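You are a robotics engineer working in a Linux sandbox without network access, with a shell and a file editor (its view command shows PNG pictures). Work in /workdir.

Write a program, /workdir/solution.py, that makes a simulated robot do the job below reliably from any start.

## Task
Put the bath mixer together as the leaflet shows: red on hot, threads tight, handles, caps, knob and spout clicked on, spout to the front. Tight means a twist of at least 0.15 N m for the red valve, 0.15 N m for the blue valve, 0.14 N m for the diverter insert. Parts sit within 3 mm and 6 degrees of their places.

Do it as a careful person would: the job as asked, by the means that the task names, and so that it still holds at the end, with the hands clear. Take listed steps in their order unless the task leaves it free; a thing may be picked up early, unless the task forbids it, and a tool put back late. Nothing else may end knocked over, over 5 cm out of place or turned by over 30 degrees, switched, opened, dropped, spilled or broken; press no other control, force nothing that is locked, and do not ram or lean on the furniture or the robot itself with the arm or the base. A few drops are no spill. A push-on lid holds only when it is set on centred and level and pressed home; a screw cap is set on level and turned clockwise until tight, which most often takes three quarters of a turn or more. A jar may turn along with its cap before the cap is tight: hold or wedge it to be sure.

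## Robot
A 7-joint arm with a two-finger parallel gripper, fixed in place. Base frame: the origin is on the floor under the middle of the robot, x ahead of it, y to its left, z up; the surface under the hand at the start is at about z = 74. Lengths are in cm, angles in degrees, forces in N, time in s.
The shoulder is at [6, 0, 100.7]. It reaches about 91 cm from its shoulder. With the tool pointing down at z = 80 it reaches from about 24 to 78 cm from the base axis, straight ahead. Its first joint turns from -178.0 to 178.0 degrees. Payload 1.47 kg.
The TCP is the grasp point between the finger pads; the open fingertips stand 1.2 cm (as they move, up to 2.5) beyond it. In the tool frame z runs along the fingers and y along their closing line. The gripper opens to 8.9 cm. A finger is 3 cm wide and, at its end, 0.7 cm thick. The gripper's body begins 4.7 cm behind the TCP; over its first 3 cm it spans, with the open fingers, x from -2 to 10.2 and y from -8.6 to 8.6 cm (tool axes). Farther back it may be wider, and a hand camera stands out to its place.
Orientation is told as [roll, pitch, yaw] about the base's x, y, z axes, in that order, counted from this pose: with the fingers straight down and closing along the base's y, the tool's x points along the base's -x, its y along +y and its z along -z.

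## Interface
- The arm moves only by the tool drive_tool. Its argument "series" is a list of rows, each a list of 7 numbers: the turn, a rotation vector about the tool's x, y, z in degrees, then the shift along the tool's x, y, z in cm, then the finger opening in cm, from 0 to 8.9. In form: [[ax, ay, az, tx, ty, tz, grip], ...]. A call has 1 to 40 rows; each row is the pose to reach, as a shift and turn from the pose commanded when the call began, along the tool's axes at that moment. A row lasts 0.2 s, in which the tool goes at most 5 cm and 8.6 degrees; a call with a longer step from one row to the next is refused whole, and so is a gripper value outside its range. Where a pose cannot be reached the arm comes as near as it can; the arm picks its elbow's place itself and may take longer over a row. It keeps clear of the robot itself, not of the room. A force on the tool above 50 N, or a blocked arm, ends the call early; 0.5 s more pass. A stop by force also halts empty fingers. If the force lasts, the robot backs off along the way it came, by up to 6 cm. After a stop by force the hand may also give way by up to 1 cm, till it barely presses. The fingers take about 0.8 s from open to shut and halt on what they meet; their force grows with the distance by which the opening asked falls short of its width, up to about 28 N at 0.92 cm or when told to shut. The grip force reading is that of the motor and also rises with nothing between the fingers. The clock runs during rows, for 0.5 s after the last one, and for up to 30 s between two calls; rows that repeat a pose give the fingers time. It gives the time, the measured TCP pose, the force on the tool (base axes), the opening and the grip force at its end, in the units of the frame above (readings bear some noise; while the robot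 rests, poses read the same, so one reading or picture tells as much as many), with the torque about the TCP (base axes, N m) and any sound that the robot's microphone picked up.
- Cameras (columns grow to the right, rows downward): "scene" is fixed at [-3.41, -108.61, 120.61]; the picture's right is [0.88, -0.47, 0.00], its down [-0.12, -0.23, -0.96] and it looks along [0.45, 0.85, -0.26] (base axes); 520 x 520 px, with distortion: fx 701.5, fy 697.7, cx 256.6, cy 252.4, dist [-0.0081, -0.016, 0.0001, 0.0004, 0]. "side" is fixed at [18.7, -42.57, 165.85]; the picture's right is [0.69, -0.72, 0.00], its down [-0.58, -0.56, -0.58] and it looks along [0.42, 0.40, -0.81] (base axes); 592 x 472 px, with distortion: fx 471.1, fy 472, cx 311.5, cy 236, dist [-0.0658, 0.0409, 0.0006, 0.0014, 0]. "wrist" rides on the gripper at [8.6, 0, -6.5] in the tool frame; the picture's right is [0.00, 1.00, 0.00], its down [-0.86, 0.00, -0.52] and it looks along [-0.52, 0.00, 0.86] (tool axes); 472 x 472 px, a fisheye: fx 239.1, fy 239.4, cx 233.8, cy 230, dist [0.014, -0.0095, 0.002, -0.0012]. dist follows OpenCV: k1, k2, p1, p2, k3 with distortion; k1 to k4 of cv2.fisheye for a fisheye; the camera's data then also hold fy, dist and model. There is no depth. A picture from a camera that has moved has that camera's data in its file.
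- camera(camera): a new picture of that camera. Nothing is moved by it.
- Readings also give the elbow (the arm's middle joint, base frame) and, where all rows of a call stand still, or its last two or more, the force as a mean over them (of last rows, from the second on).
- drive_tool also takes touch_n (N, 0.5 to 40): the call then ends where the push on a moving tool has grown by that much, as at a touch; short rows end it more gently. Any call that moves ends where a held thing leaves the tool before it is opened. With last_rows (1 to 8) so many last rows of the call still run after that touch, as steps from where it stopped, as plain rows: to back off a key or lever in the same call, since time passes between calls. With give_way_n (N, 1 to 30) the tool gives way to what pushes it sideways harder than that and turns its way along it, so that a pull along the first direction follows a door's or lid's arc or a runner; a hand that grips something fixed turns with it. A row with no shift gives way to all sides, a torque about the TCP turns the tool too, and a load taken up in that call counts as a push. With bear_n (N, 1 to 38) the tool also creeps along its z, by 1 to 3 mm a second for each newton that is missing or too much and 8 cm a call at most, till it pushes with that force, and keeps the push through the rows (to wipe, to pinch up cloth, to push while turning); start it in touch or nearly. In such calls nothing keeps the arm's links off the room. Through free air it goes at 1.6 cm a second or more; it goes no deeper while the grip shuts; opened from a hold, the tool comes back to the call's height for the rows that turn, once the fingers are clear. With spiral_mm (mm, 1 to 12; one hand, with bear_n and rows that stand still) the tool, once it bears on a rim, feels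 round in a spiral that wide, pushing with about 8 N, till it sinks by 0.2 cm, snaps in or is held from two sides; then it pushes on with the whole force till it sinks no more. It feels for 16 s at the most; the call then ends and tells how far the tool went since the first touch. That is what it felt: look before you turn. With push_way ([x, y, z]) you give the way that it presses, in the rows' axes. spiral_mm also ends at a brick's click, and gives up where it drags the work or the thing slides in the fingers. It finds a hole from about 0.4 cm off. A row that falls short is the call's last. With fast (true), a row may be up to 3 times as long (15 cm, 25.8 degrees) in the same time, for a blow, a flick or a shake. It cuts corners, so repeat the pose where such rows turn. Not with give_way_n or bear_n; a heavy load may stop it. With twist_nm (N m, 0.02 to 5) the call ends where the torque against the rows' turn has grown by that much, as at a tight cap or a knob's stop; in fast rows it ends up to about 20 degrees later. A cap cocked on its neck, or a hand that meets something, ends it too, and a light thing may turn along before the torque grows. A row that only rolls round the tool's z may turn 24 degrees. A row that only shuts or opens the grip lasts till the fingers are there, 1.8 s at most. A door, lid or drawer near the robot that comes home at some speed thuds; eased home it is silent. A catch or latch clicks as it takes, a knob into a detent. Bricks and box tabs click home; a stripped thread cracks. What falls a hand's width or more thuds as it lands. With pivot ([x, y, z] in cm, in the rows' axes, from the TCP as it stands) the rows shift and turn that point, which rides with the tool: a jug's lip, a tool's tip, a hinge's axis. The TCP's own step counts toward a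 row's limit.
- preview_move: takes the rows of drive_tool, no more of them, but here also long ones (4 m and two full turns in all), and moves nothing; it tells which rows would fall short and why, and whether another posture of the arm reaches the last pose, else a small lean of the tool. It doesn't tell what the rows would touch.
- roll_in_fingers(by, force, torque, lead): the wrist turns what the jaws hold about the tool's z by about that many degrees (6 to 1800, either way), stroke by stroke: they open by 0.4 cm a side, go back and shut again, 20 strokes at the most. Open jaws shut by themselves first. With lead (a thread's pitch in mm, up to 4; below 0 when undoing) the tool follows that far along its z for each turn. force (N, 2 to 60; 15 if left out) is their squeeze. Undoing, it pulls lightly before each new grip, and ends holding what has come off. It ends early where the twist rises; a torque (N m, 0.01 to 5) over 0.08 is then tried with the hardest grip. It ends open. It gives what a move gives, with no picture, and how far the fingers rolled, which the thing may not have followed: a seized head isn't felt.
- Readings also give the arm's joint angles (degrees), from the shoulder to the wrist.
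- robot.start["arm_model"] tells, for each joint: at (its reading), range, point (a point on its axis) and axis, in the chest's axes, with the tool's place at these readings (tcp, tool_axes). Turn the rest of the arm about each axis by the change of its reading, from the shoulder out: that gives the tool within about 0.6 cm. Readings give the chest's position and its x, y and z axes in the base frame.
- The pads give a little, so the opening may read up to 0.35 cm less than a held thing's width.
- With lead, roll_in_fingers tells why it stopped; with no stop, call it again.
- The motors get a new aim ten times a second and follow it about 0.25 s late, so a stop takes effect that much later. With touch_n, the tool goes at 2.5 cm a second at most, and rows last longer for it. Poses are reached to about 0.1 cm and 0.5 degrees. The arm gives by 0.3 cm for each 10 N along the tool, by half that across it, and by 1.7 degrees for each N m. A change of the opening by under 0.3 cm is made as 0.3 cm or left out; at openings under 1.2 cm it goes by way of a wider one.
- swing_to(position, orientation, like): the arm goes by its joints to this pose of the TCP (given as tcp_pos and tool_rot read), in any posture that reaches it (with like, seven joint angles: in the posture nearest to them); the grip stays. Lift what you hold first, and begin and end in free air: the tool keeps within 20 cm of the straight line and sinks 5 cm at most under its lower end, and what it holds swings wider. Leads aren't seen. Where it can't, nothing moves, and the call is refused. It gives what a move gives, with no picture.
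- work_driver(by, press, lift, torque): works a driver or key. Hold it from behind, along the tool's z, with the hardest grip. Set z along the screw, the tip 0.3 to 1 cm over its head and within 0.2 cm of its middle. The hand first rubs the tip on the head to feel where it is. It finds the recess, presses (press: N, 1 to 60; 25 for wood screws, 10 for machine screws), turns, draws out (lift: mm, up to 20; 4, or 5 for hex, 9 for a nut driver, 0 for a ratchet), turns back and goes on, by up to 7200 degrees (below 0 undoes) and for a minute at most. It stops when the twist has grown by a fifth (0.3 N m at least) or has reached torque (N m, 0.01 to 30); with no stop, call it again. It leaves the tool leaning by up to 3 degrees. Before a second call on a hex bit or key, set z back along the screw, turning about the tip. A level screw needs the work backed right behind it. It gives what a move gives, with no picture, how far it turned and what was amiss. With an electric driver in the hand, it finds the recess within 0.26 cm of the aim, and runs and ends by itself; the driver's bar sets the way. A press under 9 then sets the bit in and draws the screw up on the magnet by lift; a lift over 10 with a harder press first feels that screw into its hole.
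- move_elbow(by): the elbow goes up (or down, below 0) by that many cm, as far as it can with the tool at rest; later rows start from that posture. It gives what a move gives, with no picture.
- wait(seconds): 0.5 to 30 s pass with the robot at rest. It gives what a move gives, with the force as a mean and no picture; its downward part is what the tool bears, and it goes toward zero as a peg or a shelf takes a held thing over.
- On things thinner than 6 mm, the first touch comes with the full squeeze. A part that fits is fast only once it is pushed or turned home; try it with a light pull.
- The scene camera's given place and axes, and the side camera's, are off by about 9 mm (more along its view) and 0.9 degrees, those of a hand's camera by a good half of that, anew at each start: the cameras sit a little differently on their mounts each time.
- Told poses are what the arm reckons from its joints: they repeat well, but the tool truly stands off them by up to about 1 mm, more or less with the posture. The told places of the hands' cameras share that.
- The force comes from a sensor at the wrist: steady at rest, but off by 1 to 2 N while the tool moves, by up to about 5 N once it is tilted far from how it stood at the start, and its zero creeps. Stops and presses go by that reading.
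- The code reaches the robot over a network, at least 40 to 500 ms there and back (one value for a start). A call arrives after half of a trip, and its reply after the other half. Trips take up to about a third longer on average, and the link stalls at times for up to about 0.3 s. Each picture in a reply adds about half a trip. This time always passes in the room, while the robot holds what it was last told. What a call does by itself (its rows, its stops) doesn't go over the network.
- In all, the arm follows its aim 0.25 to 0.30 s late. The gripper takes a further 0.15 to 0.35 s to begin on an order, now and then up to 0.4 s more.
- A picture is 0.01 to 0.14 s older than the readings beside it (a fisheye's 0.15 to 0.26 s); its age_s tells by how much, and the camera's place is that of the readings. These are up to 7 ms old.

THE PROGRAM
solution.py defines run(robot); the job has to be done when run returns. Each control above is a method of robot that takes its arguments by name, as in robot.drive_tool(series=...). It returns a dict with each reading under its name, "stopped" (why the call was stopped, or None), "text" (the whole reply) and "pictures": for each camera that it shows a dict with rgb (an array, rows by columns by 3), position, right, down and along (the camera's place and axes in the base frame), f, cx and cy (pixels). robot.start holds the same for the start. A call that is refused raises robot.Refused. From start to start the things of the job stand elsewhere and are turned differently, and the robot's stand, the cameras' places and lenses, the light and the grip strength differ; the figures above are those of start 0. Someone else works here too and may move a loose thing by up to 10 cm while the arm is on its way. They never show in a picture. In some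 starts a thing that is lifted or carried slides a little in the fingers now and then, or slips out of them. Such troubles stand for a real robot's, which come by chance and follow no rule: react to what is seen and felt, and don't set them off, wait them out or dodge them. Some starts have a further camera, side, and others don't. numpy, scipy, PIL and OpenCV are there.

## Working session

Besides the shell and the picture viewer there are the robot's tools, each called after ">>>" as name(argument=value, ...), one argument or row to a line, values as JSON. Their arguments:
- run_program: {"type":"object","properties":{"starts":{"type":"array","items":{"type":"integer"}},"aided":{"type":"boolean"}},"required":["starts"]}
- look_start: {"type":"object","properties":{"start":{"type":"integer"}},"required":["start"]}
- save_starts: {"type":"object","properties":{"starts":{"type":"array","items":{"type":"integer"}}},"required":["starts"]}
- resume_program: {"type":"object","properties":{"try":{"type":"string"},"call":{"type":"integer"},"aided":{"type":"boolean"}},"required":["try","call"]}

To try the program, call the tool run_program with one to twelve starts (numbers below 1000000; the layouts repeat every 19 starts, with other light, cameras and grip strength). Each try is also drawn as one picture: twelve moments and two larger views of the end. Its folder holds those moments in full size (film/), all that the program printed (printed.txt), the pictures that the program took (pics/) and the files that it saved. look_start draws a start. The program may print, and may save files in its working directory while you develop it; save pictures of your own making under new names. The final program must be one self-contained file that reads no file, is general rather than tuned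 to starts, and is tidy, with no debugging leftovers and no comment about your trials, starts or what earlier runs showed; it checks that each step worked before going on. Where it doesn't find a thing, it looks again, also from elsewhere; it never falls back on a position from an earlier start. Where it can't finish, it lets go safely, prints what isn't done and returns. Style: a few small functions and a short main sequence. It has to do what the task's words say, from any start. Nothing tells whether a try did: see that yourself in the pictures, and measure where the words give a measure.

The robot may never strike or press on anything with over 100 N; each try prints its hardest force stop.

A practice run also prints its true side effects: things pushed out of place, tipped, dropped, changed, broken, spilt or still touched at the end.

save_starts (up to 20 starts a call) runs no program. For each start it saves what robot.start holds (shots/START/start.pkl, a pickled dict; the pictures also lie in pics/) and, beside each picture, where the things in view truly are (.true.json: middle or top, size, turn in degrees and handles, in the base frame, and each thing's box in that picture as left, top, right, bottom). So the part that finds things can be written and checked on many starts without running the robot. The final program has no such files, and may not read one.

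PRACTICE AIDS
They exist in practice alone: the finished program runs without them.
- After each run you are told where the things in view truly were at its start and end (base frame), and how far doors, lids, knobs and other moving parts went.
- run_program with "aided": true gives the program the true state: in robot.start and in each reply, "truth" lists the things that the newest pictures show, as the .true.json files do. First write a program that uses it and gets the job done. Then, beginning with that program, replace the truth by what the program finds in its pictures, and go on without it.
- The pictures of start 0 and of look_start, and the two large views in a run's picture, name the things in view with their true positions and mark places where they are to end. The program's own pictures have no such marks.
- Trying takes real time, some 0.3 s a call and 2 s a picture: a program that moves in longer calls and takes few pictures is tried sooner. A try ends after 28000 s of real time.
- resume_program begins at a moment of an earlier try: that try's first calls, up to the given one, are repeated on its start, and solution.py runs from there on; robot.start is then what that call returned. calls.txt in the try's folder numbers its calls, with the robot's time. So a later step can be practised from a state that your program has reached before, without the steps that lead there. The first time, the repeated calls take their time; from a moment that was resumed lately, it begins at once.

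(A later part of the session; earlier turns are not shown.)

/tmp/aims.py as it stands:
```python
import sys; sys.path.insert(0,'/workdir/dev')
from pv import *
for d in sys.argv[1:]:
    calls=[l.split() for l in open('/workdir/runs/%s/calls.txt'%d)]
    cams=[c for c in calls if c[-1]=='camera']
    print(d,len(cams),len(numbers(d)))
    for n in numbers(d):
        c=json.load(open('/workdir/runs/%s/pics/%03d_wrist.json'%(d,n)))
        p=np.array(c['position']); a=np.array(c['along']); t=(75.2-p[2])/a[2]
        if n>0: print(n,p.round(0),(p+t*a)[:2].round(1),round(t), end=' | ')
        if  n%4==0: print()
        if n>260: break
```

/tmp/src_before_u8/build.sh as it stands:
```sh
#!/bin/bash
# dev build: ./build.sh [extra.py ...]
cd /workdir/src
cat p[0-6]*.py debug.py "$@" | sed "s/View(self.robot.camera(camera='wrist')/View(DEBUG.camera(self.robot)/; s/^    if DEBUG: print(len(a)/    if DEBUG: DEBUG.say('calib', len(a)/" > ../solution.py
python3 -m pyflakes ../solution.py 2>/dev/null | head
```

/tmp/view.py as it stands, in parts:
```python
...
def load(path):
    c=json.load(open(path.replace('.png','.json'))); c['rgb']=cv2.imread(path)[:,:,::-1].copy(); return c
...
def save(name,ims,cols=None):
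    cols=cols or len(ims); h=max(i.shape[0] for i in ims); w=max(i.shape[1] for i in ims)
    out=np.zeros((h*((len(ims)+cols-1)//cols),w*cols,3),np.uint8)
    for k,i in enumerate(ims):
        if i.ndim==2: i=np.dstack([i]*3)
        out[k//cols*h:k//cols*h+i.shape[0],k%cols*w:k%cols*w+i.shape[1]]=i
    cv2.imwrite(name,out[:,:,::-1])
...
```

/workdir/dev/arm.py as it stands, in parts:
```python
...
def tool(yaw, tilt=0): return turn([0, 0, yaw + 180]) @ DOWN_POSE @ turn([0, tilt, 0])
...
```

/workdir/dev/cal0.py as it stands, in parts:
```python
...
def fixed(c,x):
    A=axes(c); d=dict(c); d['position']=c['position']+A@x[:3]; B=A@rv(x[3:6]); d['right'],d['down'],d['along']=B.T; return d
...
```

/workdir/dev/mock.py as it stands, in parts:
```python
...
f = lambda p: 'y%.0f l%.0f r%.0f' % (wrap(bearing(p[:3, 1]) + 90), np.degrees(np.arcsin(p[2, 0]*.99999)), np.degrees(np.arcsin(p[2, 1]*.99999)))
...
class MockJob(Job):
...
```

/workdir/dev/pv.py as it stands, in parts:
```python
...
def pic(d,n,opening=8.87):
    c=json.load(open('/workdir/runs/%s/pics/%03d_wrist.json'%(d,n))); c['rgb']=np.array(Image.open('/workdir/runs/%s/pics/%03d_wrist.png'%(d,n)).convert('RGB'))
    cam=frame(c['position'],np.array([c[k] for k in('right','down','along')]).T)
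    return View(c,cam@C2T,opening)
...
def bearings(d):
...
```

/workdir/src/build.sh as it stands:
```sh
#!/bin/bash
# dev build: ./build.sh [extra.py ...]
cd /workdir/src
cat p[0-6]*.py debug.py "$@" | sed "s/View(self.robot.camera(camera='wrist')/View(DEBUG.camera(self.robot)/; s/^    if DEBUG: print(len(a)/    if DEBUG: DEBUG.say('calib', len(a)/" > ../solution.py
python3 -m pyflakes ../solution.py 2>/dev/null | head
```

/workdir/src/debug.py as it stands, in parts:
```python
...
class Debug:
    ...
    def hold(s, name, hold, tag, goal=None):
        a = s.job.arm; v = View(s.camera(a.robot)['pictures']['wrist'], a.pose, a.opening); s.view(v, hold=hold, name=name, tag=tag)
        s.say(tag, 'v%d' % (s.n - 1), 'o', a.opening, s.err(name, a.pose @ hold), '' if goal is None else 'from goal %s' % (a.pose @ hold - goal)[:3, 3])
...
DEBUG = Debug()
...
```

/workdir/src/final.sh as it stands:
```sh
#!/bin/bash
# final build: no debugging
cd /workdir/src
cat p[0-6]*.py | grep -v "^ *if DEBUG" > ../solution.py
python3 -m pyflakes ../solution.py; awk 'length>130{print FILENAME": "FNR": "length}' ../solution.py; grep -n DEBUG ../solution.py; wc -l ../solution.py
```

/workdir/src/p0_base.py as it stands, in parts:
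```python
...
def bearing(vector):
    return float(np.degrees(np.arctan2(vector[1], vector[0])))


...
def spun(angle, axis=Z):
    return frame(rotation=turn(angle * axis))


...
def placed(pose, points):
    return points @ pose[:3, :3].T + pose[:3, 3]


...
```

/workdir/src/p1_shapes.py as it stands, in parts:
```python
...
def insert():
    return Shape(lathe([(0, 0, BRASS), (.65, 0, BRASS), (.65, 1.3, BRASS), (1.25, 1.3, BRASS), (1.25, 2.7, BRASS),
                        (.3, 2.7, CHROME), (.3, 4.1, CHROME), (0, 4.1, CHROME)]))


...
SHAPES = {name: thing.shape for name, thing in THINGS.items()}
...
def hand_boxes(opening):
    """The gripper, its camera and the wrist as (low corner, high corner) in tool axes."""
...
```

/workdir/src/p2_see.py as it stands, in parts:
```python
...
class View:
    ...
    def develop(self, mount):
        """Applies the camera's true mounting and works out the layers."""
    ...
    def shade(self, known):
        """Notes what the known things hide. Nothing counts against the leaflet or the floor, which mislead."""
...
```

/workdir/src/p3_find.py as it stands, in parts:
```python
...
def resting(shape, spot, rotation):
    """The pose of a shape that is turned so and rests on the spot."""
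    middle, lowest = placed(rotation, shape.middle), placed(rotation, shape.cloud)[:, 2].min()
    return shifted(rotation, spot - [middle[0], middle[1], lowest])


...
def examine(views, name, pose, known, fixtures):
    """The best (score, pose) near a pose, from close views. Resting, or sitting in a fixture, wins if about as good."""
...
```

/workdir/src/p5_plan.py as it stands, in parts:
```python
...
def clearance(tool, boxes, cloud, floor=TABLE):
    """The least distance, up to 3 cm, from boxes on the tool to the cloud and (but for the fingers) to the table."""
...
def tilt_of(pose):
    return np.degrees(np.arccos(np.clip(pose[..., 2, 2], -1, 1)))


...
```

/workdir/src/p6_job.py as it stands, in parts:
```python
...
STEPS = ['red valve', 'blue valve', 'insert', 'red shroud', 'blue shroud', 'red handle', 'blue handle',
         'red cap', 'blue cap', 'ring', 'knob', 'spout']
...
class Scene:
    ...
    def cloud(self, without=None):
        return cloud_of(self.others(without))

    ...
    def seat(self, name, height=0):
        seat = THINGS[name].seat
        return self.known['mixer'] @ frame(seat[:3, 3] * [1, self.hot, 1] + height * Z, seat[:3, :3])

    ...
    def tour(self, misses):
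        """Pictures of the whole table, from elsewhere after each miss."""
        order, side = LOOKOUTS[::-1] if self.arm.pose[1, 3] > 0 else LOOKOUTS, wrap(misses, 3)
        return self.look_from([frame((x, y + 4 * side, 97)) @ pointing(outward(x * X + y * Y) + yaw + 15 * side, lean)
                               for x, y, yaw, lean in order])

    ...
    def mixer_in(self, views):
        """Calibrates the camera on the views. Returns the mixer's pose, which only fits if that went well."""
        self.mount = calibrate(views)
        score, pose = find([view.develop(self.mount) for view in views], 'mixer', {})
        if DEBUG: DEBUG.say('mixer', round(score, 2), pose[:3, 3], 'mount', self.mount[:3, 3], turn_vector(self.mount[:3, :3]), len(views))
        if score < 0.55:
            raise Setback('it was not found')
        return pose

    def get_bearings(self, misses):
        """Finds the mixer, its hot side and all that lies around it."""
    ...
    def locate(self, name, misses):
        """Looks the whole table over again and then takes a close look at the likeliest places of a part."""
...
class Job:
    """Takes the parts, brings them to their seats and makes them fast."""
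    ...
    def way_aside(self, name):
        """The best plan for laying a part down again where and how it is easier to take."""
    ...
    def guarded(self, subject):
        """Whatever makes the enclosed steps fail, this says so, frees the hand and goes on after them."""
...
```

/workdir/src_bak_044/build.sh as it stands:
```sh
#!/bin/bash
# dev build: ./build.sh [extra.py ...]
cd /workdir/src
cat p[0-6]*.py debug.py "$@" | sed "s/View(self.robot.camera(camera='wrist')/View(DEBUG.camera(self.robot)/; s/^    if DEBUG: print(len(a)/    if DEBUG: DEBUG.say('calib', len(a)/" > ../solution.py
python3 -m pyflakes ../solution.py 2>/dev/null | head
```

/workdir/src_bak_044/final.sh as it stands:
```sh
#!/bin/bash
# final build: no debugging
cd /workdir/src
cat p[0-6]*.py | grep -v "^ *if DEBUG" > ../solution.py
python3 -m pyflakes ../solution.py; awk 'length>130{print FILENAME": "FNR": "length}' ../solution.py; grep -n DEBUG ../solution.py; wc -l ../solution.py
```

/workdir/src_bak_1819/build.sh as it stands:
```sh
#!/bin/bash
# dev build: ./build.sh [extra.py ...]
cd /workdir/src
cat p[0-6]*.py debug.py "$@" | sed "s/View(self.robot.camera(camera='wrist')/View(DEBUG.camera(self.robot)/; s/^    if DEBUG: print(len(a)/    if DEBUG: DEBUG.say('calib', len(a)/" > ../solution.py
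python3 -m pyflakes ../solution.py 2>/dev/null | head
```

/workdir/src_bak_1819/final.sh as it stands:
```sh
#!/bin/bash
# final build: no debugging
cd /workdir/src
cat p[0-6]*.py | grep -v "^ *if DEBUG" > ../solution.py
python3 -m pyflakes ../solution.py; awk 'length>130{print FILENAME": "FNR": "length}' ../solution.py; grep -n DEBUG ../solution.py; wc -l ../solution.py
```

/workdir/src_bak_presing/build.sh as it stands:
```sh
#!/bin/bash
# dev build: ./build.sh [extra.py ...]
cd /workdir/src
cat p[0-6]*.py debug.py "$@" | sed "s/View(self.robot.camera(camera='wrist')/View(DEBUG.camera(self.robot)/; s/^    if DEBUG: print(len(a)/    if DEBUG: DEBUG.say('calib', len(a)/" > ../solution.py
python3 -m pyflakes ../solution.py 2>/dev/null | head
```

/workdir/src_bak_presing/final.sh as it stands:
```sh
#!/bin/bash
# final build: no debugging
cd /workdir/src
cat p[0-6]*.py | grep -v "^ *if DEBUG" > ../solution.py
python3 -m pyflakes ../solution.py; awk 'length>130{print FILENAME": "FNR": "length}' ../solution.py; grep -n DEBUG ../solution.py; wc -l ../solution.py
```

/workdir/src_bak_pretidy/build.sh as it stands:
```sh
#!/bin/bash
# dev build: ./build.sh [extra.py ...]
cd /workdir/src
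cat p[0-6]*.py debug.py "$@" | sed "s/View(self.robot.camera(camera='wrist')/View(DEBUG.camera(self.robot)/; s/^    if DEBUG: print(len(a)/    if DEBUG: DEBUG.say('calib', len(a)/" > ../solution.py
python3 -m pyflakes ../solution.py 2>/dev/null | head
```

```bash
cd /workdir; sed -i 's/if score < 0.55:/if score < 0.6:/' src/p6_job.py; cd dev; export OMP_NUM_THREADS=1 OPENBLAS_NUM_THREADS=1; cat > /tmp/t5.py <<'E'
import sys; sys.path.insert(0,'/workdir/dev')
from mock import *
for s in range(19):
    known=pickle.load(open('/workdir/dev/W/W%d.pkl'%s,'rb')); job=MockJob(known); out=[]
    for m in range(3):
        P=job.scene.tour(m); cl=job.scene.cloud(); out.append((len(P),round(min(clearance(p,hand_boxes(8.9),cl) for p in P),1)))
    job.scene.known={}; blind=[]
    for m in range(3):
        P=job.scene.tour(m); blind.append((len(P),float(min(np.round(np.linalg.norm((np.clip(L:=placed(np.linalg.inv(p),cl)[None],hand_boxes(8.9)[:,:1],hand_boxes(8.9)[:,1:])-L),axis=-1).min(),1) for p in P))))
    print(s,out,'blind',blind,flush=True)
E
python3 /tmp/t5.py | sed 's/np.float64//g'
```

```text
0 [(9, (3.0)), (9, (3.0)), (9, (3.0))] blind [(9, 11.0), (9, 9.8), (9, 10.8)]
1 [(9, (3.0)), (9, (3.0)), (9, (3.0))] blind [(9, 10.3), (9, 9.9), (9, 11.1)]
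2 [(9, (3.0)), (9, (3.0)), (9, (3.0))] blind [(9, 9.8), (9, 9.9), (9, 11.0)]
3 [(9, (3.0)), (9, (3.0)), (9, (3.0))] blind [(9, 10.6), (9, 10.4), (9, 9.7)]
4 [(9, (3.0)), (9, (3.0)), (9, (3.0))] blind [(9, 13.4), (9, 12.6), (9, 12.8)]
5 [(9, (3.0)), (9, (3.0)), (9, (3.0))] blind [(9, 11.7), (9, 10.3), (9, 10.3)]
6 [(9, (3.0)), (9, (3.0)), (9, (3.0))] blind [(9, 11.1), (9, 10.6), (9, 12.0)]
7 [(9, (3.0)), (9, (3.0)), (9, (3.0))] blind [(9, 10.2), (9, 9.7), (9, 11.5)]
8 [(9, (3.0)), (9, (3.0)), (9, (3.0))] blind [(9, 10.2), (9, 10.0), (9, 10.6)]
9 [(9, (3.0)), (9, (3.0)), (9, (3.0))] blind [(9, 12.9), (9, 12.1), (9, 12.8)]
10 [(9, (3.0)), (9, (3.0)), (9, (3.0))] blind [(9, 5.5), (9, 6.8), (9, 5.3)]
11 [(9, (3.0)), (9, (3.0)), (9, (3.0))] blind [(9, 13.3), (9, 11.8), (9, 12.8)]
12 [(9, (3.0)), (9, (3.0)), (9, (3.0))] blind [(9, 9.7), (9, 9.5), (9, 8.3)]
13 [(9, (3.0)), (9, (3.0)), (9, (3.0))] blind [(9, 10.3), (9, 10.7), (9, 10.4)]
14 [(9, (3.0)), (9, (3.0)), (9, (3.0))] blind [(9, 10.4), (9, 10.9), (9, 10.2)]
15 [(9, (3.0)), (9, (3.0)), (9, (3.0))] blind [(9, 11.8), (9, 12.2), (9, 10.7)]
16 [(9, (3.0)), (9, (3.0)), (9, (3.0))] blind [(9, 10.5), (9, 11.2), (9, 10.5)]
17 [(9, (3.0)), (9, (3.0)), (9, (3.0))] blind [(9, 11.6), (9, 11.6), (9, 10.2)]
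18 [(9, (3.0)), (9, (3.0)), (9, (3.0))] blind [(9, 12.8), (9, 13.0), (9, 12.6)]
```

```bash
cd /workdir; cat > dev/turned.py <<'E'


def run(robot):
    job = Job(robot); DEBUG.job = job; first = None
    for misses in (0, 1, 2):
        job.scene.known = {}
        with job.guarded('mixer'):
            job.scene.get_bearings(misses)
            now = {k: placed(p, SHAPES[k].middle) for k, p in job.scene.known.items()}
            first = first or now
            print(misses, len(now), job.scene.hot, now['mixer'], 'differs', {k: v.round(1).tolist() for k, v in now.items() if min(np.linalg.norm(v - w) for j, w in first.items() if j.split()[-1] == k.split()[-1]) > .3})
    for misses, name in ((1, 'knob'), (2, 'blue cap')):
        with job.guarded(name):
            job.scene.known.pop(name)
            job.scene.locate(name, misses)
            print(name, placed(job.scene.known[name], SHAPES[name].middle), len(job.scene.known))
E
src/build.sh ../dev/turned.py
```

```text
(no output)
```

>>> run_program(
  starts=[4113,314,317],
  aided=true,
)

```text
start 4113: the program ran to its end; ended at 490 s after 242 calls; force stops 0; side effects: none; picture: runs/048_start4113/film.png
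truly, at the start (base frame, cm): chrome shroud middle [77.7, 27.0, 75.1], turned 25.0 degrees; chrome shroud middle [61.1, 38.6, 75.1], turned 38.0 degrees; spout ring middle [40.4, 18.0, 74.5], turned -45.0 degrees; red valve middle [77.8, 16.8, 75.2], turned -33.0 degrees; blue valve middle [41.4, 3.2, 75.2], turned 126.0 degrees; red cross handle middle [51.1, -35.9, 75.3], turned 168.0 degrees; blue cross handle middle [64.2, -30.1, 75.3], turned -65.0 degrees; red index cap middle [46.7, -6.8, 74.8], turned -105.0 degrees; blue index cap middle [52.0, -11.6, 74.8], turned -78.0 degrees; diverter insert middle [47.0, 2.5, 75.2], turned -118.0 degrees; diverter knob middle [51.8, 35.6, 75.2], turned -164.0 degrees; swan spout middle [59.5, -20.6, 78.5], turned 6.0 degrees; spout holder middle [59.0, -21.1, 76.9], turned -90.0 degrees
truly, at the end (base frame, cm): chrome shroud middle [77.7, 27.0, 75.1], turned 25.0 degrees; chrome shroud middle [61.1, 38.6, 75.1], turned 38.0 degrees; spout ring middle [40.4, 18.0, 74.5], turned -45.0 degrees; red valve middle [77.8, 16.8, 75.2], turned -33.0 degrees; blue valve middle [41.4, 3.2, 75.2], turned 126.0 degrees; red cross handle middle [51.1, -35.9, 75.3], turned 168.0 degrees; blue cross handle middle [64.2, -30.1, 75.3], turned -65.0 degrees; red index cap middle [46.7, -6.8, 74.8], turned -105.0 degrees; blue index cap middle [52.0, -11.6, 74.8], turned -78.0 degrees; diverter insert middle [47.0, 2.5, 75.2], turned -118.0 degrees; diverter knob middle [51.8, 35.6, 75.2], turned -164.0 degrees; swan spout middle [59.5, -20.6, 78.5], turned 6.0 degrees; spout holder middle [59.0, -21.1, 76.9], turned -90.0 degrees; valve holder middle [59.0, 19.0, 75.2], turned -90.0 degrees; leaflet middle [87.6, -10.3, 87.3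], turned -93.0 degrees
0 16 1 [62.94 -0.8  78.38] differs {}
1 16 1 [62.93 -0.81 78.38] differs {}
2 16 1 [62.95 -0.8  78.38] differs {}
knob [51.72 35.77 75.19] 16
blue cap [ 52.   -11.45  74.8 ] 16

start 314: the program ran to its end; ended at 451 s after 242 calls; force stops 0; side effects: none; picture: runs/048_start314/film.png
truly, at the start (base frame, cm): chrome shroud middle [44.0, 10.3, 75.1], turned 152.0 degrees; chrome shroud middle [68.3, 27.9, 75.1], turned -8.0 degrees; spout ring middle [44.4, 16.9, 74.5], turned -96.0 degrees; red valve middle [53.2, -6.9, 75.2], turned 154.0 degrees; blue valve middle [51.4, 32.2, 75.2], turned 171.0 degrees; red cross handle middle [41.2, -28.0, 75.3], turned -77.0 degrees; blue cross handle middle [64.3, -35.6, 75.3], turned 148.0 degrees; red index cap middle [50.3, 2.7, 74.8], turned -57.0 degrees; blue index cap middle [47.1, -10.8, 74.8], turned -90.0 degrees; diverter insert middle [59.0, 39.1, 75.2], turned -108.0 degrees; diverter knob middle [59.0, 48.4, 75.2], turned -138.0 degrees; swan spout middle [57.9, -18.6, 80.5], turned -96.0 degrees; spout holder middle [58.0, -18.6, 76.9], turned -96.0 degrees
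truly, at the end (base frame, cm): chrome shroud middle [44.0, 10.3, 75.1], turned 152.0 degrees; chrome shroud middle [68.3, 27.9, 75.1], turned -8.0 degrees; spout ring middle [44.4, 16.9, 74.5], turned -96.0 degrees; red valve middle [53.2, -6.9, 75.2], turned 154.0 degrees; blue valve middle [51.4, 32.2, 75.2], turned 171.0 degrees; red cross handle middle [41.2, -28.0, 75.3], turned -77.0 degrees; blue cross handle middle [64.3, -35.6, 75.3], turned 148.0 degrees; red index cap middle [50.3, 2.7, 74.8], turned -57.0 degrees; blue index cap middle [47.1, -10.8, 74.8], turned -90.0 degrees; diverter insert middle [59.0, 39.1, 75.2], turned -108.0 degrees; diverter knob middle [59.0, 48.4, 75.2], turned -138.0 degrees; swan spout middle [57.9, -18.6, 80.5], turned -96.0 degrees; spout holder middle [58.0, -18.6, 76.9], turned -96.0 degrees; valve holder middle [59.0, 19.0, 75.2], turned -90.0 degrees; leaflet middle [84.3, -5.2, 87.3], turned -75.0 degrees
0 16 1 [62.91 -1.14 78.38] differs {}
1 16 1 [62.92 -1.13 78.38] differs {}
2 16 1 [62.9  -1.15 78.38] differs {}
knob [59.04 48.26 75.19] 16
blue cap [ 46.94 -10.9   74.8 ] 16

start 317: the program ran to its end; ended at 433 s after 241 calls; force stops 0; side effects: none; picture: runs/048_start317/film.png
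truly, at the start (base frame, cm): chrome shroud middle [74.8, 28.8, 75.1], turned 47.0 degrees; chrome shroud middle [55.9, 32.9, 75.1], turned -172.0 degrees; spout ring middle [45.2, -0.1, 74.5], turned -143.0 degrees; red valve middle [71.0, -1.1, 75.2], turned 71.0 degrees; blue valve middle [74.4, 18.2, 75.2], turned 98.0 degrees; red cross handle middle [49.2, -17.6, 75.3], turned -80.0 degrees; blue cross handle middle [69.7, -29.7, 75.3], turned 153.0 degrees; red index cap middle [52.8, 8.7, 74.8], turned -30.0 degrees; blue index cap middle [48.6, -9.7, 74.8], turned 77.0 degrees; diverter insert middle [71.2, 9.2, 75.2], turned -76.0 degrees; diverter knob middle [42.7, 36.6, 75.2], turned -70.0 degrees; swan spout middle [67.7, -14.7, 80.5], turned -57.0 degrees
truly, at the end (base frame, cm): chrome shroud middle [74.8, 28.8, 75.1], turned 47.0 degrees; chrome shroud middle [55.9, 32.9, 75.1], turned -172.0 degrees; spout ring middle [45.2, -0.1, 74.5], turned -143.0 degrees; red valve middle [71.0, -1.1, 75.2], turned 71.0 degrees; blue valve middle [74.4, 18.2, 75.2], turned 98.0 degrees; red cross handle middle [49.2, -17.6, 75.3], turned -80.0 degrees; blue cross handle middle [69.7, -29.7, 75.3], turned 153.0 degrees; red index cap middle [52.8, 8.7, 74.8], turned -30.0 degrees; blue index cap middle [48.6, -9.7, 74.8], turned 77.0 degrees; diverter insert middle [71.2, 9.2, 75.2], turned -76.0 degrees; diverter knob middle [42.7, 36.6, 75.2], turned -70.0 degrees; swan spout middle [67.7, -14.7, 80.5], turned -57.0 degrees; spout holder middle [67.9, -14.6, 76.9], turned -57.0 degrees; valve holder middle [59.0, 24.0, 75.2], turned -90.0 degrees
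0 16 1 [63.07  4.23 78.38] differs {}
1 16 1 [63.09  4.24 78.38] differs {}
2 16 1 [63.08  4.22 78.38] differs {}
knob [42.79 36.76 75.19] 16
blue cap [48.64 -9.59 74.8 ] 16
```

```bash
cd /workdir; src/final.sh 2>&1 | grep -v pyflakes; awk 'length>120{print FNR": "length}' solution.py; python3 dev/unused.py | grep -v __init__; diff solution_v044.py.bak solution.py
```

```text
1520 ../solution.py
unused def run
432c432
<     """How the camera sits on its mount: the correction under which rays to matched features meet."""
---
>     """How the camera sits on its mount: the small correction under which the most rays to matched features meet."""
453,454c453,454
<     for scale in (5, 2, 1, .3):
<         x = least_squares(misses, x, loss='cauchy', f_scale=scale).x
---
>     for scale in (5, 2, 1, .5):
>         x = least_squares(lambda x: np.r_[np.tanh(misses(x) / scale), x], x).x
617,618c617,620
< def find_mixer(views, known):
<     spots = hints(views, WOOD, 2.2, 4, 3, cloud_of(known))
---
> def find_mixer(views):
>     """The mixer faces the robot, on one of the patches of the table that show the most wood."""
>     wood = blur(agreement(views, WOOD, FLOOR + 2.2 * Z), 6)[::16, ::16]
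>     spots = FLOOR[::16, ::16].reshape(-1, 3)[np.argsort(-wood.ravel())[:16]]
620c622
<     return search(views, SHAPES['mixer'], starts, 10, [.5, .5, 0, 0, 0, 3])
---
>     return search(views, SHAPES['mixer'], starts, 4.4, [.5, .5, 0, 0, 0, 3])
658c660
<         found = find_mixer(views, known)
---
>         found = find_mixer(views)
1175,1177c1177,1180
<     def tour(self):
<         order = LOOKOUTS[::-1] if self.arm.pose[1, 3] > 0 else LOOKOUTS
<         return self.look_from([frame((x, y, 97)) @ pointing(outward(np.array([x, y, 0])) + yaw, lean)
---
>     def tour(self, misses):
>         """Pictures of the whole table, from elsewhere after each miss."""
>         order, side = LOOKOUTS[::-1] if self.arm.pose[1, 3] > 0 else LOOKOUTS, wrap(misses, 3)
>         return self.look_from([frame((x, y + 4 * side, 97)) @ pointing(outward(x * X + y * Y) + yaw + 15 * side, lean)
1190,1192c1193,1194
<     def get_bearings(self):
<         """Calibrates the camera and finds the mixer and all that lies around it."""
<         views = self.tour()
---
>     def mixer_in(self, views):
>         """Calibrates the camera on the views. Returns the mixer's pose, which only fits if that went well."""
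1194,1196c1196,1204
<         self.known = find_all([view.develop(self.mount) for view in views], {}, {}, ['mixer', 'leaflet'])
<         if 'mixer' not in self.known:
<             raise Setback('the mixer was not found')
---
>         score, pose = find([view.develop(self.mount) for view in views], 'mixer', {})
>         if score < 0.6:
>             raise Setback('it was not found')
>         return pose
> 
>     def get_bearings(self, misses):
>         """Finds the mixer, its hot side and all that lies around it."""
>         views = self.tour(misses)
>         self.known = find_all(views, {'mixer': self.mixer_in(views)}, {}, ['mixer', 'leaflet'])
1198,1200c1206,1207
<         self.mount = calibrate(views + close)
<         views = [view.develop(self.mount) for view in views + close]
<         mixer = fit(close, SHAPES['mixer'], self.known['mixer'], [.3, .3, 0, 0, 0, 1])[1]
---
>         views += close
>         mixer = fit(close, SHAPES['mixer'], self.mixer_in(views), [.3, .3, 0, 0, 0, 1])[1]
1212c1219
<     def locate(self, name):
---
>     def locate(self, name, misses):
1214c1221
<         views, last = [view.develop(self.mount) for view in self.tour()], self.known.get(name)
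---
>         views, last = [view.develop(self.mount) for view in self.tour(misses)], self.known.get(name)
1488c1495
<         for _ in range(tries):
---
>         for attempt in range(tries):
1490c1497
<                 self.scene.get_bearings()
---
>                 self.scene.get_bearings(attempt)
1499c1506
<                     self.scene.locate(name)
---
>                     self.scene.locate(name, attempt - 1)
```

>>> run_program(
  starts=[9500,9501,9502,9503,9504,9505,9506],
  aided=false,
)

```text
start 9500: the program ran to its end; ended at 1262 s after 597 calls; force stops 0; side effects: none; picture: runs/049_start9500/film.png
truly, at the start (base frame, cm): chrome shroud middle [73.5, 36.2, 75.1], turned 170.0 degrees; chrome shroud middle [65.9, 29.5, 75.1], turned -47.0 degrees; spout ring middle [41.0, 30.5, 74.5], turned -169.0 degrees; red valve middle [48.6, 27.7, 75.2], turned 149.0 degrees; blue valve middle [46.9, -7.7, 75.2], turned -137.0 degrees; red cross handle middle [47.5, -33.0, 75.3], turned 48.0 degrees; blue cross handle middle [64.7, -34.5, 75.3], turned -135.0 degrees; red index cap middle [53.6, -4.8, 74.8], turned -36.0 degrees; blue index cap middle [54.7, -20.6, 74.8], turned -38.0 degrees; diverter insert middle [64.5, -14.6, 75.2], turned 154.0 degrees; diverter knob middle [45.6, 37.8, 75.2], turned 153.0 degrees; swan spout middle [66.1, -23.4, 80.5], turned -103.0 degrees; valve holder middle [59.0, 19.0, 75.2], turned -90.0 degrees
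truly, at the end (base frame, cm): chrome shroud middle [62.0, -8.5, 83.9], turned 140.0 degrees; chrome shroud middle [62.0, 6.5, 83.9], turned -45.0 degrees; spout ring middle [62.0, -1.0, 82.3], turned -120.0 degrees; red valve middle [62.0, 6.5, 83.9], turned 138.0 degrees; blue valve middle [62.0, -8.5, 83.9], turned -150.0 degrees; red cross handle middle [62.0, 6.5, 86.5], turned 90.0 degrees; blue cross handle middle [62.0, -8.5, 86.5], turned 179.0 degrees; red index cap middle [62.0, 6.5, 88.1], turned 174.0 degrees; blue index cap middle [62.0, -8.5, 88.1], turned -68.0 degrees; diverter insert middle [66.6, -1.0, 83.6], turned 137.0 degrees; diverter knob middle [66.6, -1.0, 85.6], turned 145.0 degrees; swan spout middle [58.0, -1.0, 86.5], turned -90.0 degrees; valve holder middle [59.0, 19.0, 75.2], turned -90.0 degrees; leaflet middle [88.5, 5.2, 87.3], turned -84.0 degrees; spout holder middle [66.2, -23.4, 76.9], turned -103.0 degrees
red shroud: it slipped out of the fingers
ring: it slipped out of the fingers
The mixer is put together.

start 9501: the program ran to its end; ended at 1161 s after 479 calls; force stops 0; side effects: none; picture: runs/049_start9501/film.png
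truly, at the start (base frame, cm): chrome shroud middle [45.1, 18.3, 75.1], turned -48.0 degrees; chrome shroud middle [62.7, 31.8, 75.1], turned 178.0 degrees; spout ring middle [76.8, 17.7, 74.5], turned -141.0 degrees; red valve middle [77.7, 5.0, 75.2], turned -90.0 degrees; blue valve middle [77.3, -8.0, 75.2], turned 168.0 degrees; red cross handle middle [42.2, -36.6, 75.3], turned -82.0 degrees; blue cross handle middle [55.2, -42.7, 75.3], turned -84.0 degrees; red index cap middle [45.0, -13.6, 74.8], turned 173.0 degrees; blue index cap middle [51.4, -26.3, 74.8], turned -102.0 degrees; diverter insert middle [64.7, 5.4, 75.2], turned -19.0 degrees; diverter knob middle [51.4, -5.9, 75.2], turned -9.0 degrees; swan spout middle [64.6, -30.4, 80.5], turned -83.0 degrees; valve holder middle [53.1, 5.9, 75.2], turned -68.0 degrees
truly, at the end (base frame, cm): chrome shroud middle [62.0, -18.5, 83.9], turned -61.0 degrees; chrome shroud middle [62.0, -3.4, 83.9], turned 177.0 degrees; spout ring middle [62.0, -10.9, 82.3], turned 68.0 degrees; red valve middle [62.0, -3.5, 83.9], turned 74.0 degrees; blue valve middle [62.0, -18.5, 83.9], turned -146.0 degrees; red cross handle middle [62.0, -3.5, 86.5], turned -91.0 degrees; blue cross handle middle [62.0, -18.5, 86.5], turned -90.0 degrees; red index cap middle [62.0, -3.5, 88.1], turned 172.0 degrees; blue index cap middle [62.0, -18.5, 88.2], turned -103.0 degrees; diverter insert middle [66.6, -11.0, 83.6], turned 63.0 degrees; diverter knob middle [66.6, -11.0, 85.6], turned -125.0 degrees; swan spout middle [58.0, -11.0, 86.5], turned -90.0 degrees; valve holder middle [53.1, 5.9, 75.2], turned -68.0 degrees; spout holder middle [64.7, -30.4, 76.9], turned -83.0 degrees; leaflet middle [94.0, -4.1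, 87.3], turned -94.0 degrees
knob: it slipped out of the fingers
The mixer is put together.

start 9502: the program ran to its end; ended at 1427 s after 686 calls; force stops 0; side effects: none; picture: runs/049_start9502/film.png
truly, at the start (base frame, cm): chrome shroud middle [43.3, 3.0, 75.1], turned -140.0 degrees; chrome shroud middle [74.2, -8.2, 75.1], turned 85.0 degrees; spout ring middle [40.8, -16.8, 74.5], turned 48.0 degrees; red valve middle [73.4, -17.0, 75.2], turned 158.0 degrees; blue valve middle [46.4, 17.7, 75.2], turned -63.0 degrees; red cross handle middle [48.3, -39.3, 75.3], turned -95.0 degrees; blue cross handle middle [60.2, -43.5, 75.3], turned -29.0 degrees; red index cap middle [52.8, -8.1, 74.8], turned 14.0 degrees; blue index cap middle [52.1, -14.1, 74.8], turned -98.0 degrees; diverter insert middle [61.2, 31.7, 75.2], turned -178.0 degrees; diverter knob middle [60.3, 15.3, 75.2], turned -35.0 degrees; swan spout middle [47.2, -28.4, 80.5], turned -113.0 degrees; spout holder middle [47.3, -28.5, 76.9], turned -113.0 degrees; valve holder middle [59.0, 9.0, 75.2], turned -90.0 degrees
truly, at the end (base frame, cm): chrome shroud middle [61.9, -18.4, 83.9], turned -155.0 degrees; chrome shroud middle [62.0, -3.5, 83.9], turned 24.0 degrees; spout ring middle [62.1, -11.1, 82.3], turned 0.0 degrees; red valve middle [62.0, -3.5, 83.9], turned 76.0 degrees; blue valve middle [62.0, -18.5, 83.9], turned -165.0 degrees; red cross handle middle [62.0, -3.5, 86.5], turned -89.0 degrees; blue cross handle middle [62.0, -18.5, 86.5], turned 90.0 degrees; red index cap middle [62.0, -3.5, 88.1], turned 103.0 degrees; blue index cap middle [62.0, -18.5, 88.2], turned -158.0 degrees; diverter insert middle [66.6, -11.0, 83.6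], turned -179.0 degrees; diverter knob middle [66.6, -11.0, 85.6], turned -124.0 degrees; swan spout middle [58.0, -11.0, 86.5], turned -89.0 degrees; valve holder middle [59.0, 9.0, 75.2], turned -90.0 degrees; spout holder middle [47.3, -28.6, 76.9], turned -112.0 degrees; leaflet middle [92.8, -10.1, 87.3], turned -78.0 degrees
blue valve: it is not where it was seen
blue valve: it slipped out of the fingers
blue handle: it slipped out of the fingers
spout: it slipped out of the fingers
The mixer is put together.

start 9503: the program ran to its end; ended at 1249 s after 574 calls; force stops 0; side effects: none; picture: runs/049_start9503/film.png
truly, at the start (base frame, cm): chrome shroud middle [40.3, 34.6, 75.1], turned -114.0 degrees; chrome shroud middle [42.9, 0.9, 75.1], turned 144.0 degrees; spout ring middle [76.0, -11.8, 74.5], turned -92.0 degrees; red valve middle [56.2, 8.8, 75.2], turned -136.0 degrees; blue valve middle [39.8, 12.6, 75.2], turned -166.0 degrees; red cross handle middle [49.4, -25.8, 75.3], turned -74.0 degrees; blue cross handle middle [69.1, -29.5, 75.3], turned -69.0 degrees; red index cap middle [57.2, -5.1, 74.8], turned -70.0 degrees; blue index cap middle [58.4, -15.5, 74.8], turned 84.0 degrees; diverter insert middle [76.0, 16.5, 75.2], turned -115.0 degrees; diverter knob middle [63.8, 29.0, 75.2], turned -79.0 degrees; swan spout middle [69.1, -20.1, 80.5], turned -92.0 degrees; spout holder middle [69.3, -20.1, 76.9], turned -92.0 degrees; valve holder middle [65.7, 21.1, 75.2], turned -87.0 degrees
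truly, at the end (base frame, cm): chrome shroud middle [67.0, -8.5, 83.9], turned -128.0 degrees; chrome shroud middle [67.0, 6.5, 83.9], turned 137.0 degrees; spout ring middle [67.1, -1.0, 82.3], turned 30.0 degrees; red valve middle [67.0, 6.5, 83.9], turned -176.0 degrees; blue valve middle [67.0, -8.5, 83.9], turned -180.0 degrees; red cross handle middle [67.0, 6.5, 86.5], turned 0.0 degrees; blue cross handle middle [67.0, -8.5, 86.5], turned 0.0 degrees; red index cap middle [67.0, 6.5, 88.1], turned 17.0 degrees; blue index cap middle [67.0, -8.5, 88.1], turned 83.0 degrees; diverter insert middle [71.6, -1.0, 83.6], turned -141.0 degrees; diverter knob middle [71.6, -1.0, 85.6], turned -78.0 degrees; swan spout middle [63.0, -1.0, 86.5], turned -90.0 degrees; leaflet middle [89.8, 5.3, 87.3], turned -91.0 degrees; spout holder middle [69.3, -20.1, 76.9], turned -92.0 degrees; valve holder middle [65.7, 21.1, 75.2], turned -87.0 degrees
insert: it slipped out of the fingers
red shroud: it slipped out of the fingers
The mixer is put together.

start 9504: the program ran to its end; ended at 1491 s after 669 calls; force stops 0; side effects: none; picture: runs/049_start9504/film.png
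truly, at the start (base frame, cm): chrome shroud middle [73.6, 1.1, 75.1], turned 21.0 degrees; chrome shroud middle [72.2, 16.2, 75.1], turned 138.0 degrees; spout ring middle [41.6, -17.4, 74.5], turned -175.0 degrees; red valve middle [68.4, 38.1, 75.2], turned 96.0 degrees; blue valve middle [44.9, 4.8, 75.2], turned -44.0 degrees; red cross handle middle [48.9, -35.6, 75.3], turned 27.0 degrees; blue cross handle middle [62.9, -35.4, 75.3], turned -58.0 degrees; red index cap middle [51.5, -1.2, 74.8], turned -99.0 degrees; blue index cap middle [51.3, -9.2, 74.8], turned 88.0 degrees; diverter insert middle [54.0, -1.7, 75.4], turned -172.0 degrees; diverter knob middle [50.5, 24.7, 75.2], turned 2.0 degrees; swan spout middle [59.4, -13.2, 77.1], turned -114.0 degrees; spout holder middle [59.0, -21.0, 76.9], turned -90.0 degrees
truly, at the end (base frame, cm): chrome shroud middle [62.1, -8.5, 83.9], turned -55.0 degrees; chrome shroud middle [62.0, 6.5, 83.9], turned 122.0 degrees; spout ring middle [62.0, -1.1, 82.3], turned -124.0 degrees; red valve middle [62.0, 6.5, 83.9], turned 146.0 degrees; blue valve middle [62.0, -8.5, 83.9], turned 164.0 degrees; red cross handle middle [62.0, 6.5, 86.5], turned 0.0 degrees; blue cross handle middle [62.0, -8.5, 86.5], turned -90.0 degrees; red index cap middle [62.0, 6.5, 88.1], turned -173.0 degrees; blue index cap middle [62.0, -8.5, 88.1], turned 28.0 degrees; diverter insert middle [66.6, -1.0, 83.6], turned -166.0 degrees; diverter knob middle [66.6, -1.0, 85.6], turned -89.0 degrees; swan spout middle [58.0, -1.0, 86.5], turned -90.0 degrees; spout holder middle [58.9, -21.1, 76.9], turned -91.0 degrees; valve holder middle [59.0, 19.0, 75.2], turned -90.0 degrees; leaflet middle [90.7, -7.0, 87.3], turned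 -85.0 degrees
red handle: it slipped out of the fingers
red handle: it slipped out of the fingers
The mixer is put together.

start 9505: the program ran to its end; ended at 1109 s after 470 calls; force stops 0; side effects: none; picture: runs/049_start9505/film.png
truly, at the start (base frame, cm): chrome shroud middle [39.6, 4.6, 75.1], turned -176.0 degrees; chrome shroud middle [66.4, 45.2, 75.1], turned -179.0 degrees; spout ring middle [72.2, 7.4, 74.5], turned -160.0 degrees; red valve middle [37.7, 19.3, 75.2], turned 14.0 degrees; blue valve middle [59.1, 26.6, 75.2], turned 65.0 degrees; red cross handle middle [52.2, -27.4, 75.3], turned -53.0 degrees; blue cross handle middle [69.7, -31.5, 75.3], turned -34.0 degrees; red index cap middle [47.1, -1.7, 74.8], turned 89.0 degrees; blue index cap middle [39.5, -11.2, 74.8], turned 79.0 degrees; diverter insert middle [47.7, 7.9, 75.2], turned 147.0 degrees; diverter knob middle [60.4, 34.8, 75.2], turned 20.0 degrees; swan spout middle [65.8, -21.2, 80.5], turned -89.0 degrees
truly, at the end (base frame, cm): chrome shroud middle [62.0, 6.5, 83.9], turned -176.0 degrees; chrome shroud middle [62.1, -8.5, 83.9], turned 170.0 degrees; spout ring middle [62.0, -0.9, 82.3], turned -120.0 degrees; red valve middle [62.0, 6.5, 83.9], turned -180.0 degrees; blue valve middle [62.0, -8.5, 83.9], turned -150.0 degrees; red cross handle middle [62.0, 6.5, 86.5], turned 0.0 degrees; blue cross handle middle [62.0, -8.5, 86.5], turned 0.0 degrees; red index cap middle [62.0, 6.5, 88.1], turned 89.0 degrees; blue index cap middle [62.0, -8.5, 88.1], turned 79.0 degrees; diverter insert middle [66.6, -1.0, 83.6], turned 124.0 degrees; diverter knob middle [66.6, -1.0, 85.6], turned 14.0 degrees; swan spout middle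 [58.0, -1.0, 86.5], turned -90.0 degrees; valve holder middle [59.0, 19.0, 75.2], turned -90.0 degrees; spout holder middle [65.9, -21.2, 76.9], turned -89.0 degrees; leaflet middle [91.4, 7.7, 87.3], turned -97.0 degrees
blue handle: it slipped out of the fingers
The mixer is put together.

start 9506: the program ran to its end; ended at 1449 s after 632 calls; force stops 0; side effects: none; picture: runs/049_start9506/film.png
truly, at the start (base frame, cm): chrome shroud middle [74.8, 29.9, 75.1], turned 32.0 degrees; chrome shroud middle [45.9, 8.1, 75.1], turned 158.0 degrees; spout ring middle [43.0, -20.3, 74.5], turned -158.0 degrees; red valve middle [48.4, 17.8, 75.2], turned 177.0 degrees; blue valve middle [48.2, 27.1, 75.2], turned -28.0 degrees; red cross handle middle [52.7, -40.6, 75.3], turned -100.0 degrees; blue cross handle middle [69.5, -43.7, 75.3], turned -51.0 degrees; red index cap middle [46.6, -9.0, 74.8], turned 11.0 degrees; blue index cap middle [54.8, -23.9, 74.8], turned 56.0 degrees; diverter insert middle [57.0, 34.3, 75.2], turned -17.0 degrees; diverter knob middle [59.1, 26.1, 75.2], turned -91.0 degrees; swan spout middle [58.0, -31.4, 80.5], turned -91.0 degrees
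truly, at the end (base frame, cm): chrome shroud middle [62.0, -18.5, 83.9], turned 1.0 degrees; chrome shroud middle [62.0, -3.5, 83.9], turned 159.0 degrees; spout ring middle [43.0, -20.3, 74.5], turned -158.0 degrees; red valve middle [62.0, -3.5, 83.9], turned -164.0 degrees; blue valve middle [62.0, -18.5, 83.9], turned 169.0 degrees; red cross handle middle [62.0, -3.5, 86.5], turned -90.0 degrees; blue cross handle middle [63.2, -39.0, 75.3], turned 105.0 degrees; red index cap middle [46.6, -9.0, 74.8], turned 11.0 degrees; blue index cap middle [54.8, -23.9, 74.8], turned 56.0 degrees; diverter insert middle [66.6, -11.0, 83.6], turned -178.0 degrees; diverter knob middle [59.1, 26.1, 75.2], turned -91.0 degrees; swan spout middle [58.0, -31.4, 80.5], turned -91.0 degrees; spout holder middle [58.2, -31.4, 76.9], turned -91.0 degrees; leaflet middle [91.1, -10.9, 87.3], turned -79.0 degrees
blue shroud: it is not where it was seen
blue handle: it slipped out of the fingers
blue handle: the fingers did not get it
blue handle: the fingers did not get it
blue handle: the fingers did not get it
blue handle: the fingers did not get it
blue handle: the fingers did not get it
Not done: blue handle, red cap, blue cap, ring, knob, spout
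```

View /workdir/runs/049_start9506/film.png

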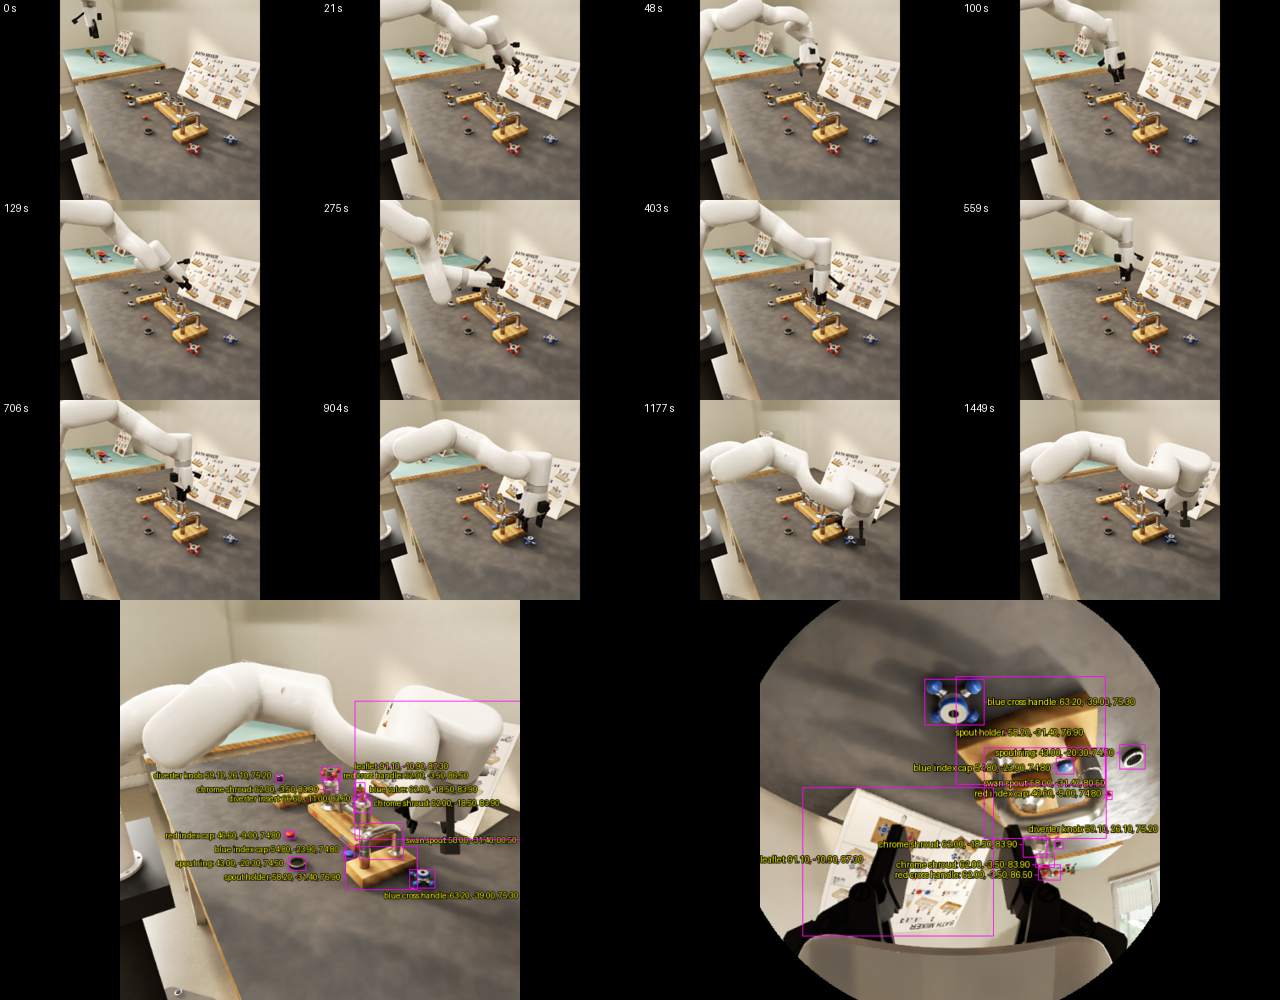

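```bash
cd /workdir/dev; cp ../solution.py ../solution_v049.py.bak; export OMP_NUM_THREADS=1; sed -i 's/if n>0:/if n>300:/; s/if n>260: break/pass/' /tmp/aims.py; python3 /tmp/aims.py 049_start9506 | tr -d '\n' | tr '|' '\n' | awk '$NF<28' | tr '\n' '|' | fold -w 220
```

```text
049_start9506 137 137312 [ 76. -45.  90.] [ 71.3 -44.1] 16 | 315 [ 76. -45.  86.] [ 72.8 -44.3] 11 | 359 [ 63. -31.  90.] [ 62.1 -40.1] 17 | 362 [ 73. -39.  93.] [ 62.1 -39.9] 21 | 365 [ 63. -45.  92.] [ 62. -40.] 17 | 3
68 [ 52. -44.  93.] [ 61.9 -40. ] 21 | 372 [ 52. -45.  93.] [ 62. -40.] 21 | 375 [ 63. -45.  92.] [ 62.  -39.9] 17 | 379 [ 68. -40.  96.] [ 62.  -39.9] 21 | 382 [ 63. -31.  90.] [ 62.  -39.9] 17 | 386 [ 56. -49.  83.] [ 
64.1 -36.5] 17 | 389 [ 56. -49.  78.] [ 59.2 -44.4] 6 | 429 [ 63. -31.  90.] [ 62.1 -39.9] 17 | 432 [ 73. -39.  93.] [ 62.2 -39.8] 21 | 435 [ 63. -44.  92.] [ 62.2 -39.9] 17 | 438 [ 52. -44.  93.] [ 62.2 -39.8] 21 | 442 
[ 52. -44.  93.] [ 62.2 -39.8] 21 | 445 [ 63. -44.  92.] [ 62.1 -39.8] 17 | 448 [ 73. -39.  93.] [ 62.1 -39.8] 21 | 451 [ 63. -31.  90.] [ 62.1 -39.7] 17 | 456 [ 57. -49.  83.] [ 64.2 -36.5] 17 | 459 [ 56. -49.  78.] [ 5
9.3 -44.2] 6 | 499 [ 63. -31.  90.] [ 62.4 -39.7] 17 | 502 [ 73. -39.  93.] [ 62.3 -39.7] 21 | 505 [ 64. -44.  92.] [ 62.4 -39.7] 17 | 508 [ 52. -44.  93.] [ 62.3 -39.7] 21 | 512 [ 52. -44.  93.] [ 62.3 -39.7] 21 | 515 [
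 63. -44.  92.] [ 62.2 -39.8] 17 | 518 [ 73. -39.  93.] [ 62.2 -39.7] 21 | 521 [ 63. -31.  90.] [ 62.2 -39.7] 17 | 526 [ 57. -49.  83.] [ 64.3 -36.4] 17 | 529 [ 57. -49.  78.] [ 59.5 -44.1] 6 | 570 [ 63. -31.  90.] [ 62.
5 -39.6] 17 | 573 [ 73. -39.  93.] [ 62.6 -39.6] 21 | 576 [ 64. -44.  92.] [ 62.4 -39.7] 17 | 579 [ 52. -44.  93.] [ 62.4 -39.7] 21 | 583 [ 52. -44.  93.] [ 62.5 -39.7] 21 | 586 [ 64. -44.  92.] [ 62.4 -39.7] 17 | 589 [ 
73. -39.  93.] [ 62.5 -39.6] 21 | 592 [ 63. -31.  90.] [ 62.4 -39.6] 17 | 595 [ 57. -49.  83.] [ 64.7 -36.2] 17 | 598 [ 57. -49.  78.] [ 59.9 -44.1] 6 | 638 [ 63. -31.  90.] [ 62.7 -39.5] 17 | 642 [ 74. -39.  93.] [ 62.8
 -39.5] 21 | 645 [ 64. -44.  92.] [ 62.9 -39.6] 17 | 648 [ 53. -44.  93.] [ 62.8 -39.6] 21 | 652 [ 53. -44.  93.] [ 62.8 -39.6] 21 | 655 [ 64. -44.  92.] [ 62.8 -39.5] 17 | 658 [ 74. -39.  93.] [ 62.8 -39.5] 21 | 661 [ 6
4. -31.  90.] [ 62.8 -39.5] 17 | 665 [ 57. -49.  83.] [ 64.8 -36.1] 17 | 668 [ 57. -49.  78.] [ 60.2 -44. ] 6 | |
```

```bash
cd /workdir/dev; export OMP_NUM_THREADS=1 OPENBLAS_NUM_THREADS=1; rm -f /tmp/bear_049*; cat > k9506.py <<'E'
from mock import *
from pv import pic,bearings,Image
d='049_start9506'; m,K=bearings(d); name='blue handle'
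job=MockJob(dict(K)); sc=job.scene
for n in STEPS[:6]: sc.known[n]=sc.seat(n); sc.fixed.append(n)
del sc.known[name]
V=[pic(d,n).develop(m) for n in (372,375,379,382)]
for v in V: v.shade(sc.known)
s,p=examine(V,name,resting(SHAPES[name],np.array([62,-40,74.]),spun(180,Y)),sc.known,[]); print(s,p[:3,3],tilt_of(p),bearing(p[:3,0]))
sc.known[name]=p; pickle.dump(sc.known,open('/tmp/k9506.pkl','wb'))
way=job.way_aside(name); print(way.cost,way.hold.width,way.hold.span,'open',way.opening,f(way.pose@way.grip),(way.pose@way.grip)[:3,3],'goal tilt',tilt_of(way.goal),f(way.goal@way.grip)); print(way.hold.pose); print(way.grip)
print('real tool',f(pic(d,389).tool),pic(d,389).tool[:3,3])
Image.fromarray(np.hstack([pic(d,n).picture['rgb'] for n in (375,386,389)])).save('/tmp/k.png')
E
python3 k9506.py; sed -n 378,396p ../runs/049_start9506/calls.txt | tr '\n' ';'
```

```text
0.7886640943754708 [ 62.01 -39.84  76.6 ] 179.99999914622634 -121.78313394291126
22.632140224153073 4.598596130479429 [0.36 0.2  0.2 ] open 6.198596130479428 y-122 l-30 r0 [ 62.04 -39.8   76.98] goal tilt 89.99999999999999 y45 l60 r0
[[1.   0.   0.   0.01]
 [0.   1.   0.   0.  ]
 [0.   0.   1.   1.75]
 [0.   0.   0.   1.  ]]
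[[-0.87 -0.    0.5   0.05]
 [ 0.   -1.   -0.    0.  ]
 [ 0.5  -0.    0.87 -0.38]
 [ 0.    0.    0.    1.  ]]
real tool y-121 l-30 r-0 [ 61.91 -39.87  76.91]
378 944.2 s camera;379 946.2 s swing_to;380 947.3 s wait;381 947.4 s camera;382 949.1 s swing_to;383 950.2 s wait;384 950.2 s camera;385 981.3 s drive_tool;386 984.1 s swing_to;387 986.6 s swing_to;388 988.6 s drive_tool;389 989.6 s wait;390 989.7 s camera;391 992.3 s swing_to;392 993.4 s wait;393 993.5 s camera;394 996.2 s swing_to;395 997.3 s wait;396 997.4 s camera;
```

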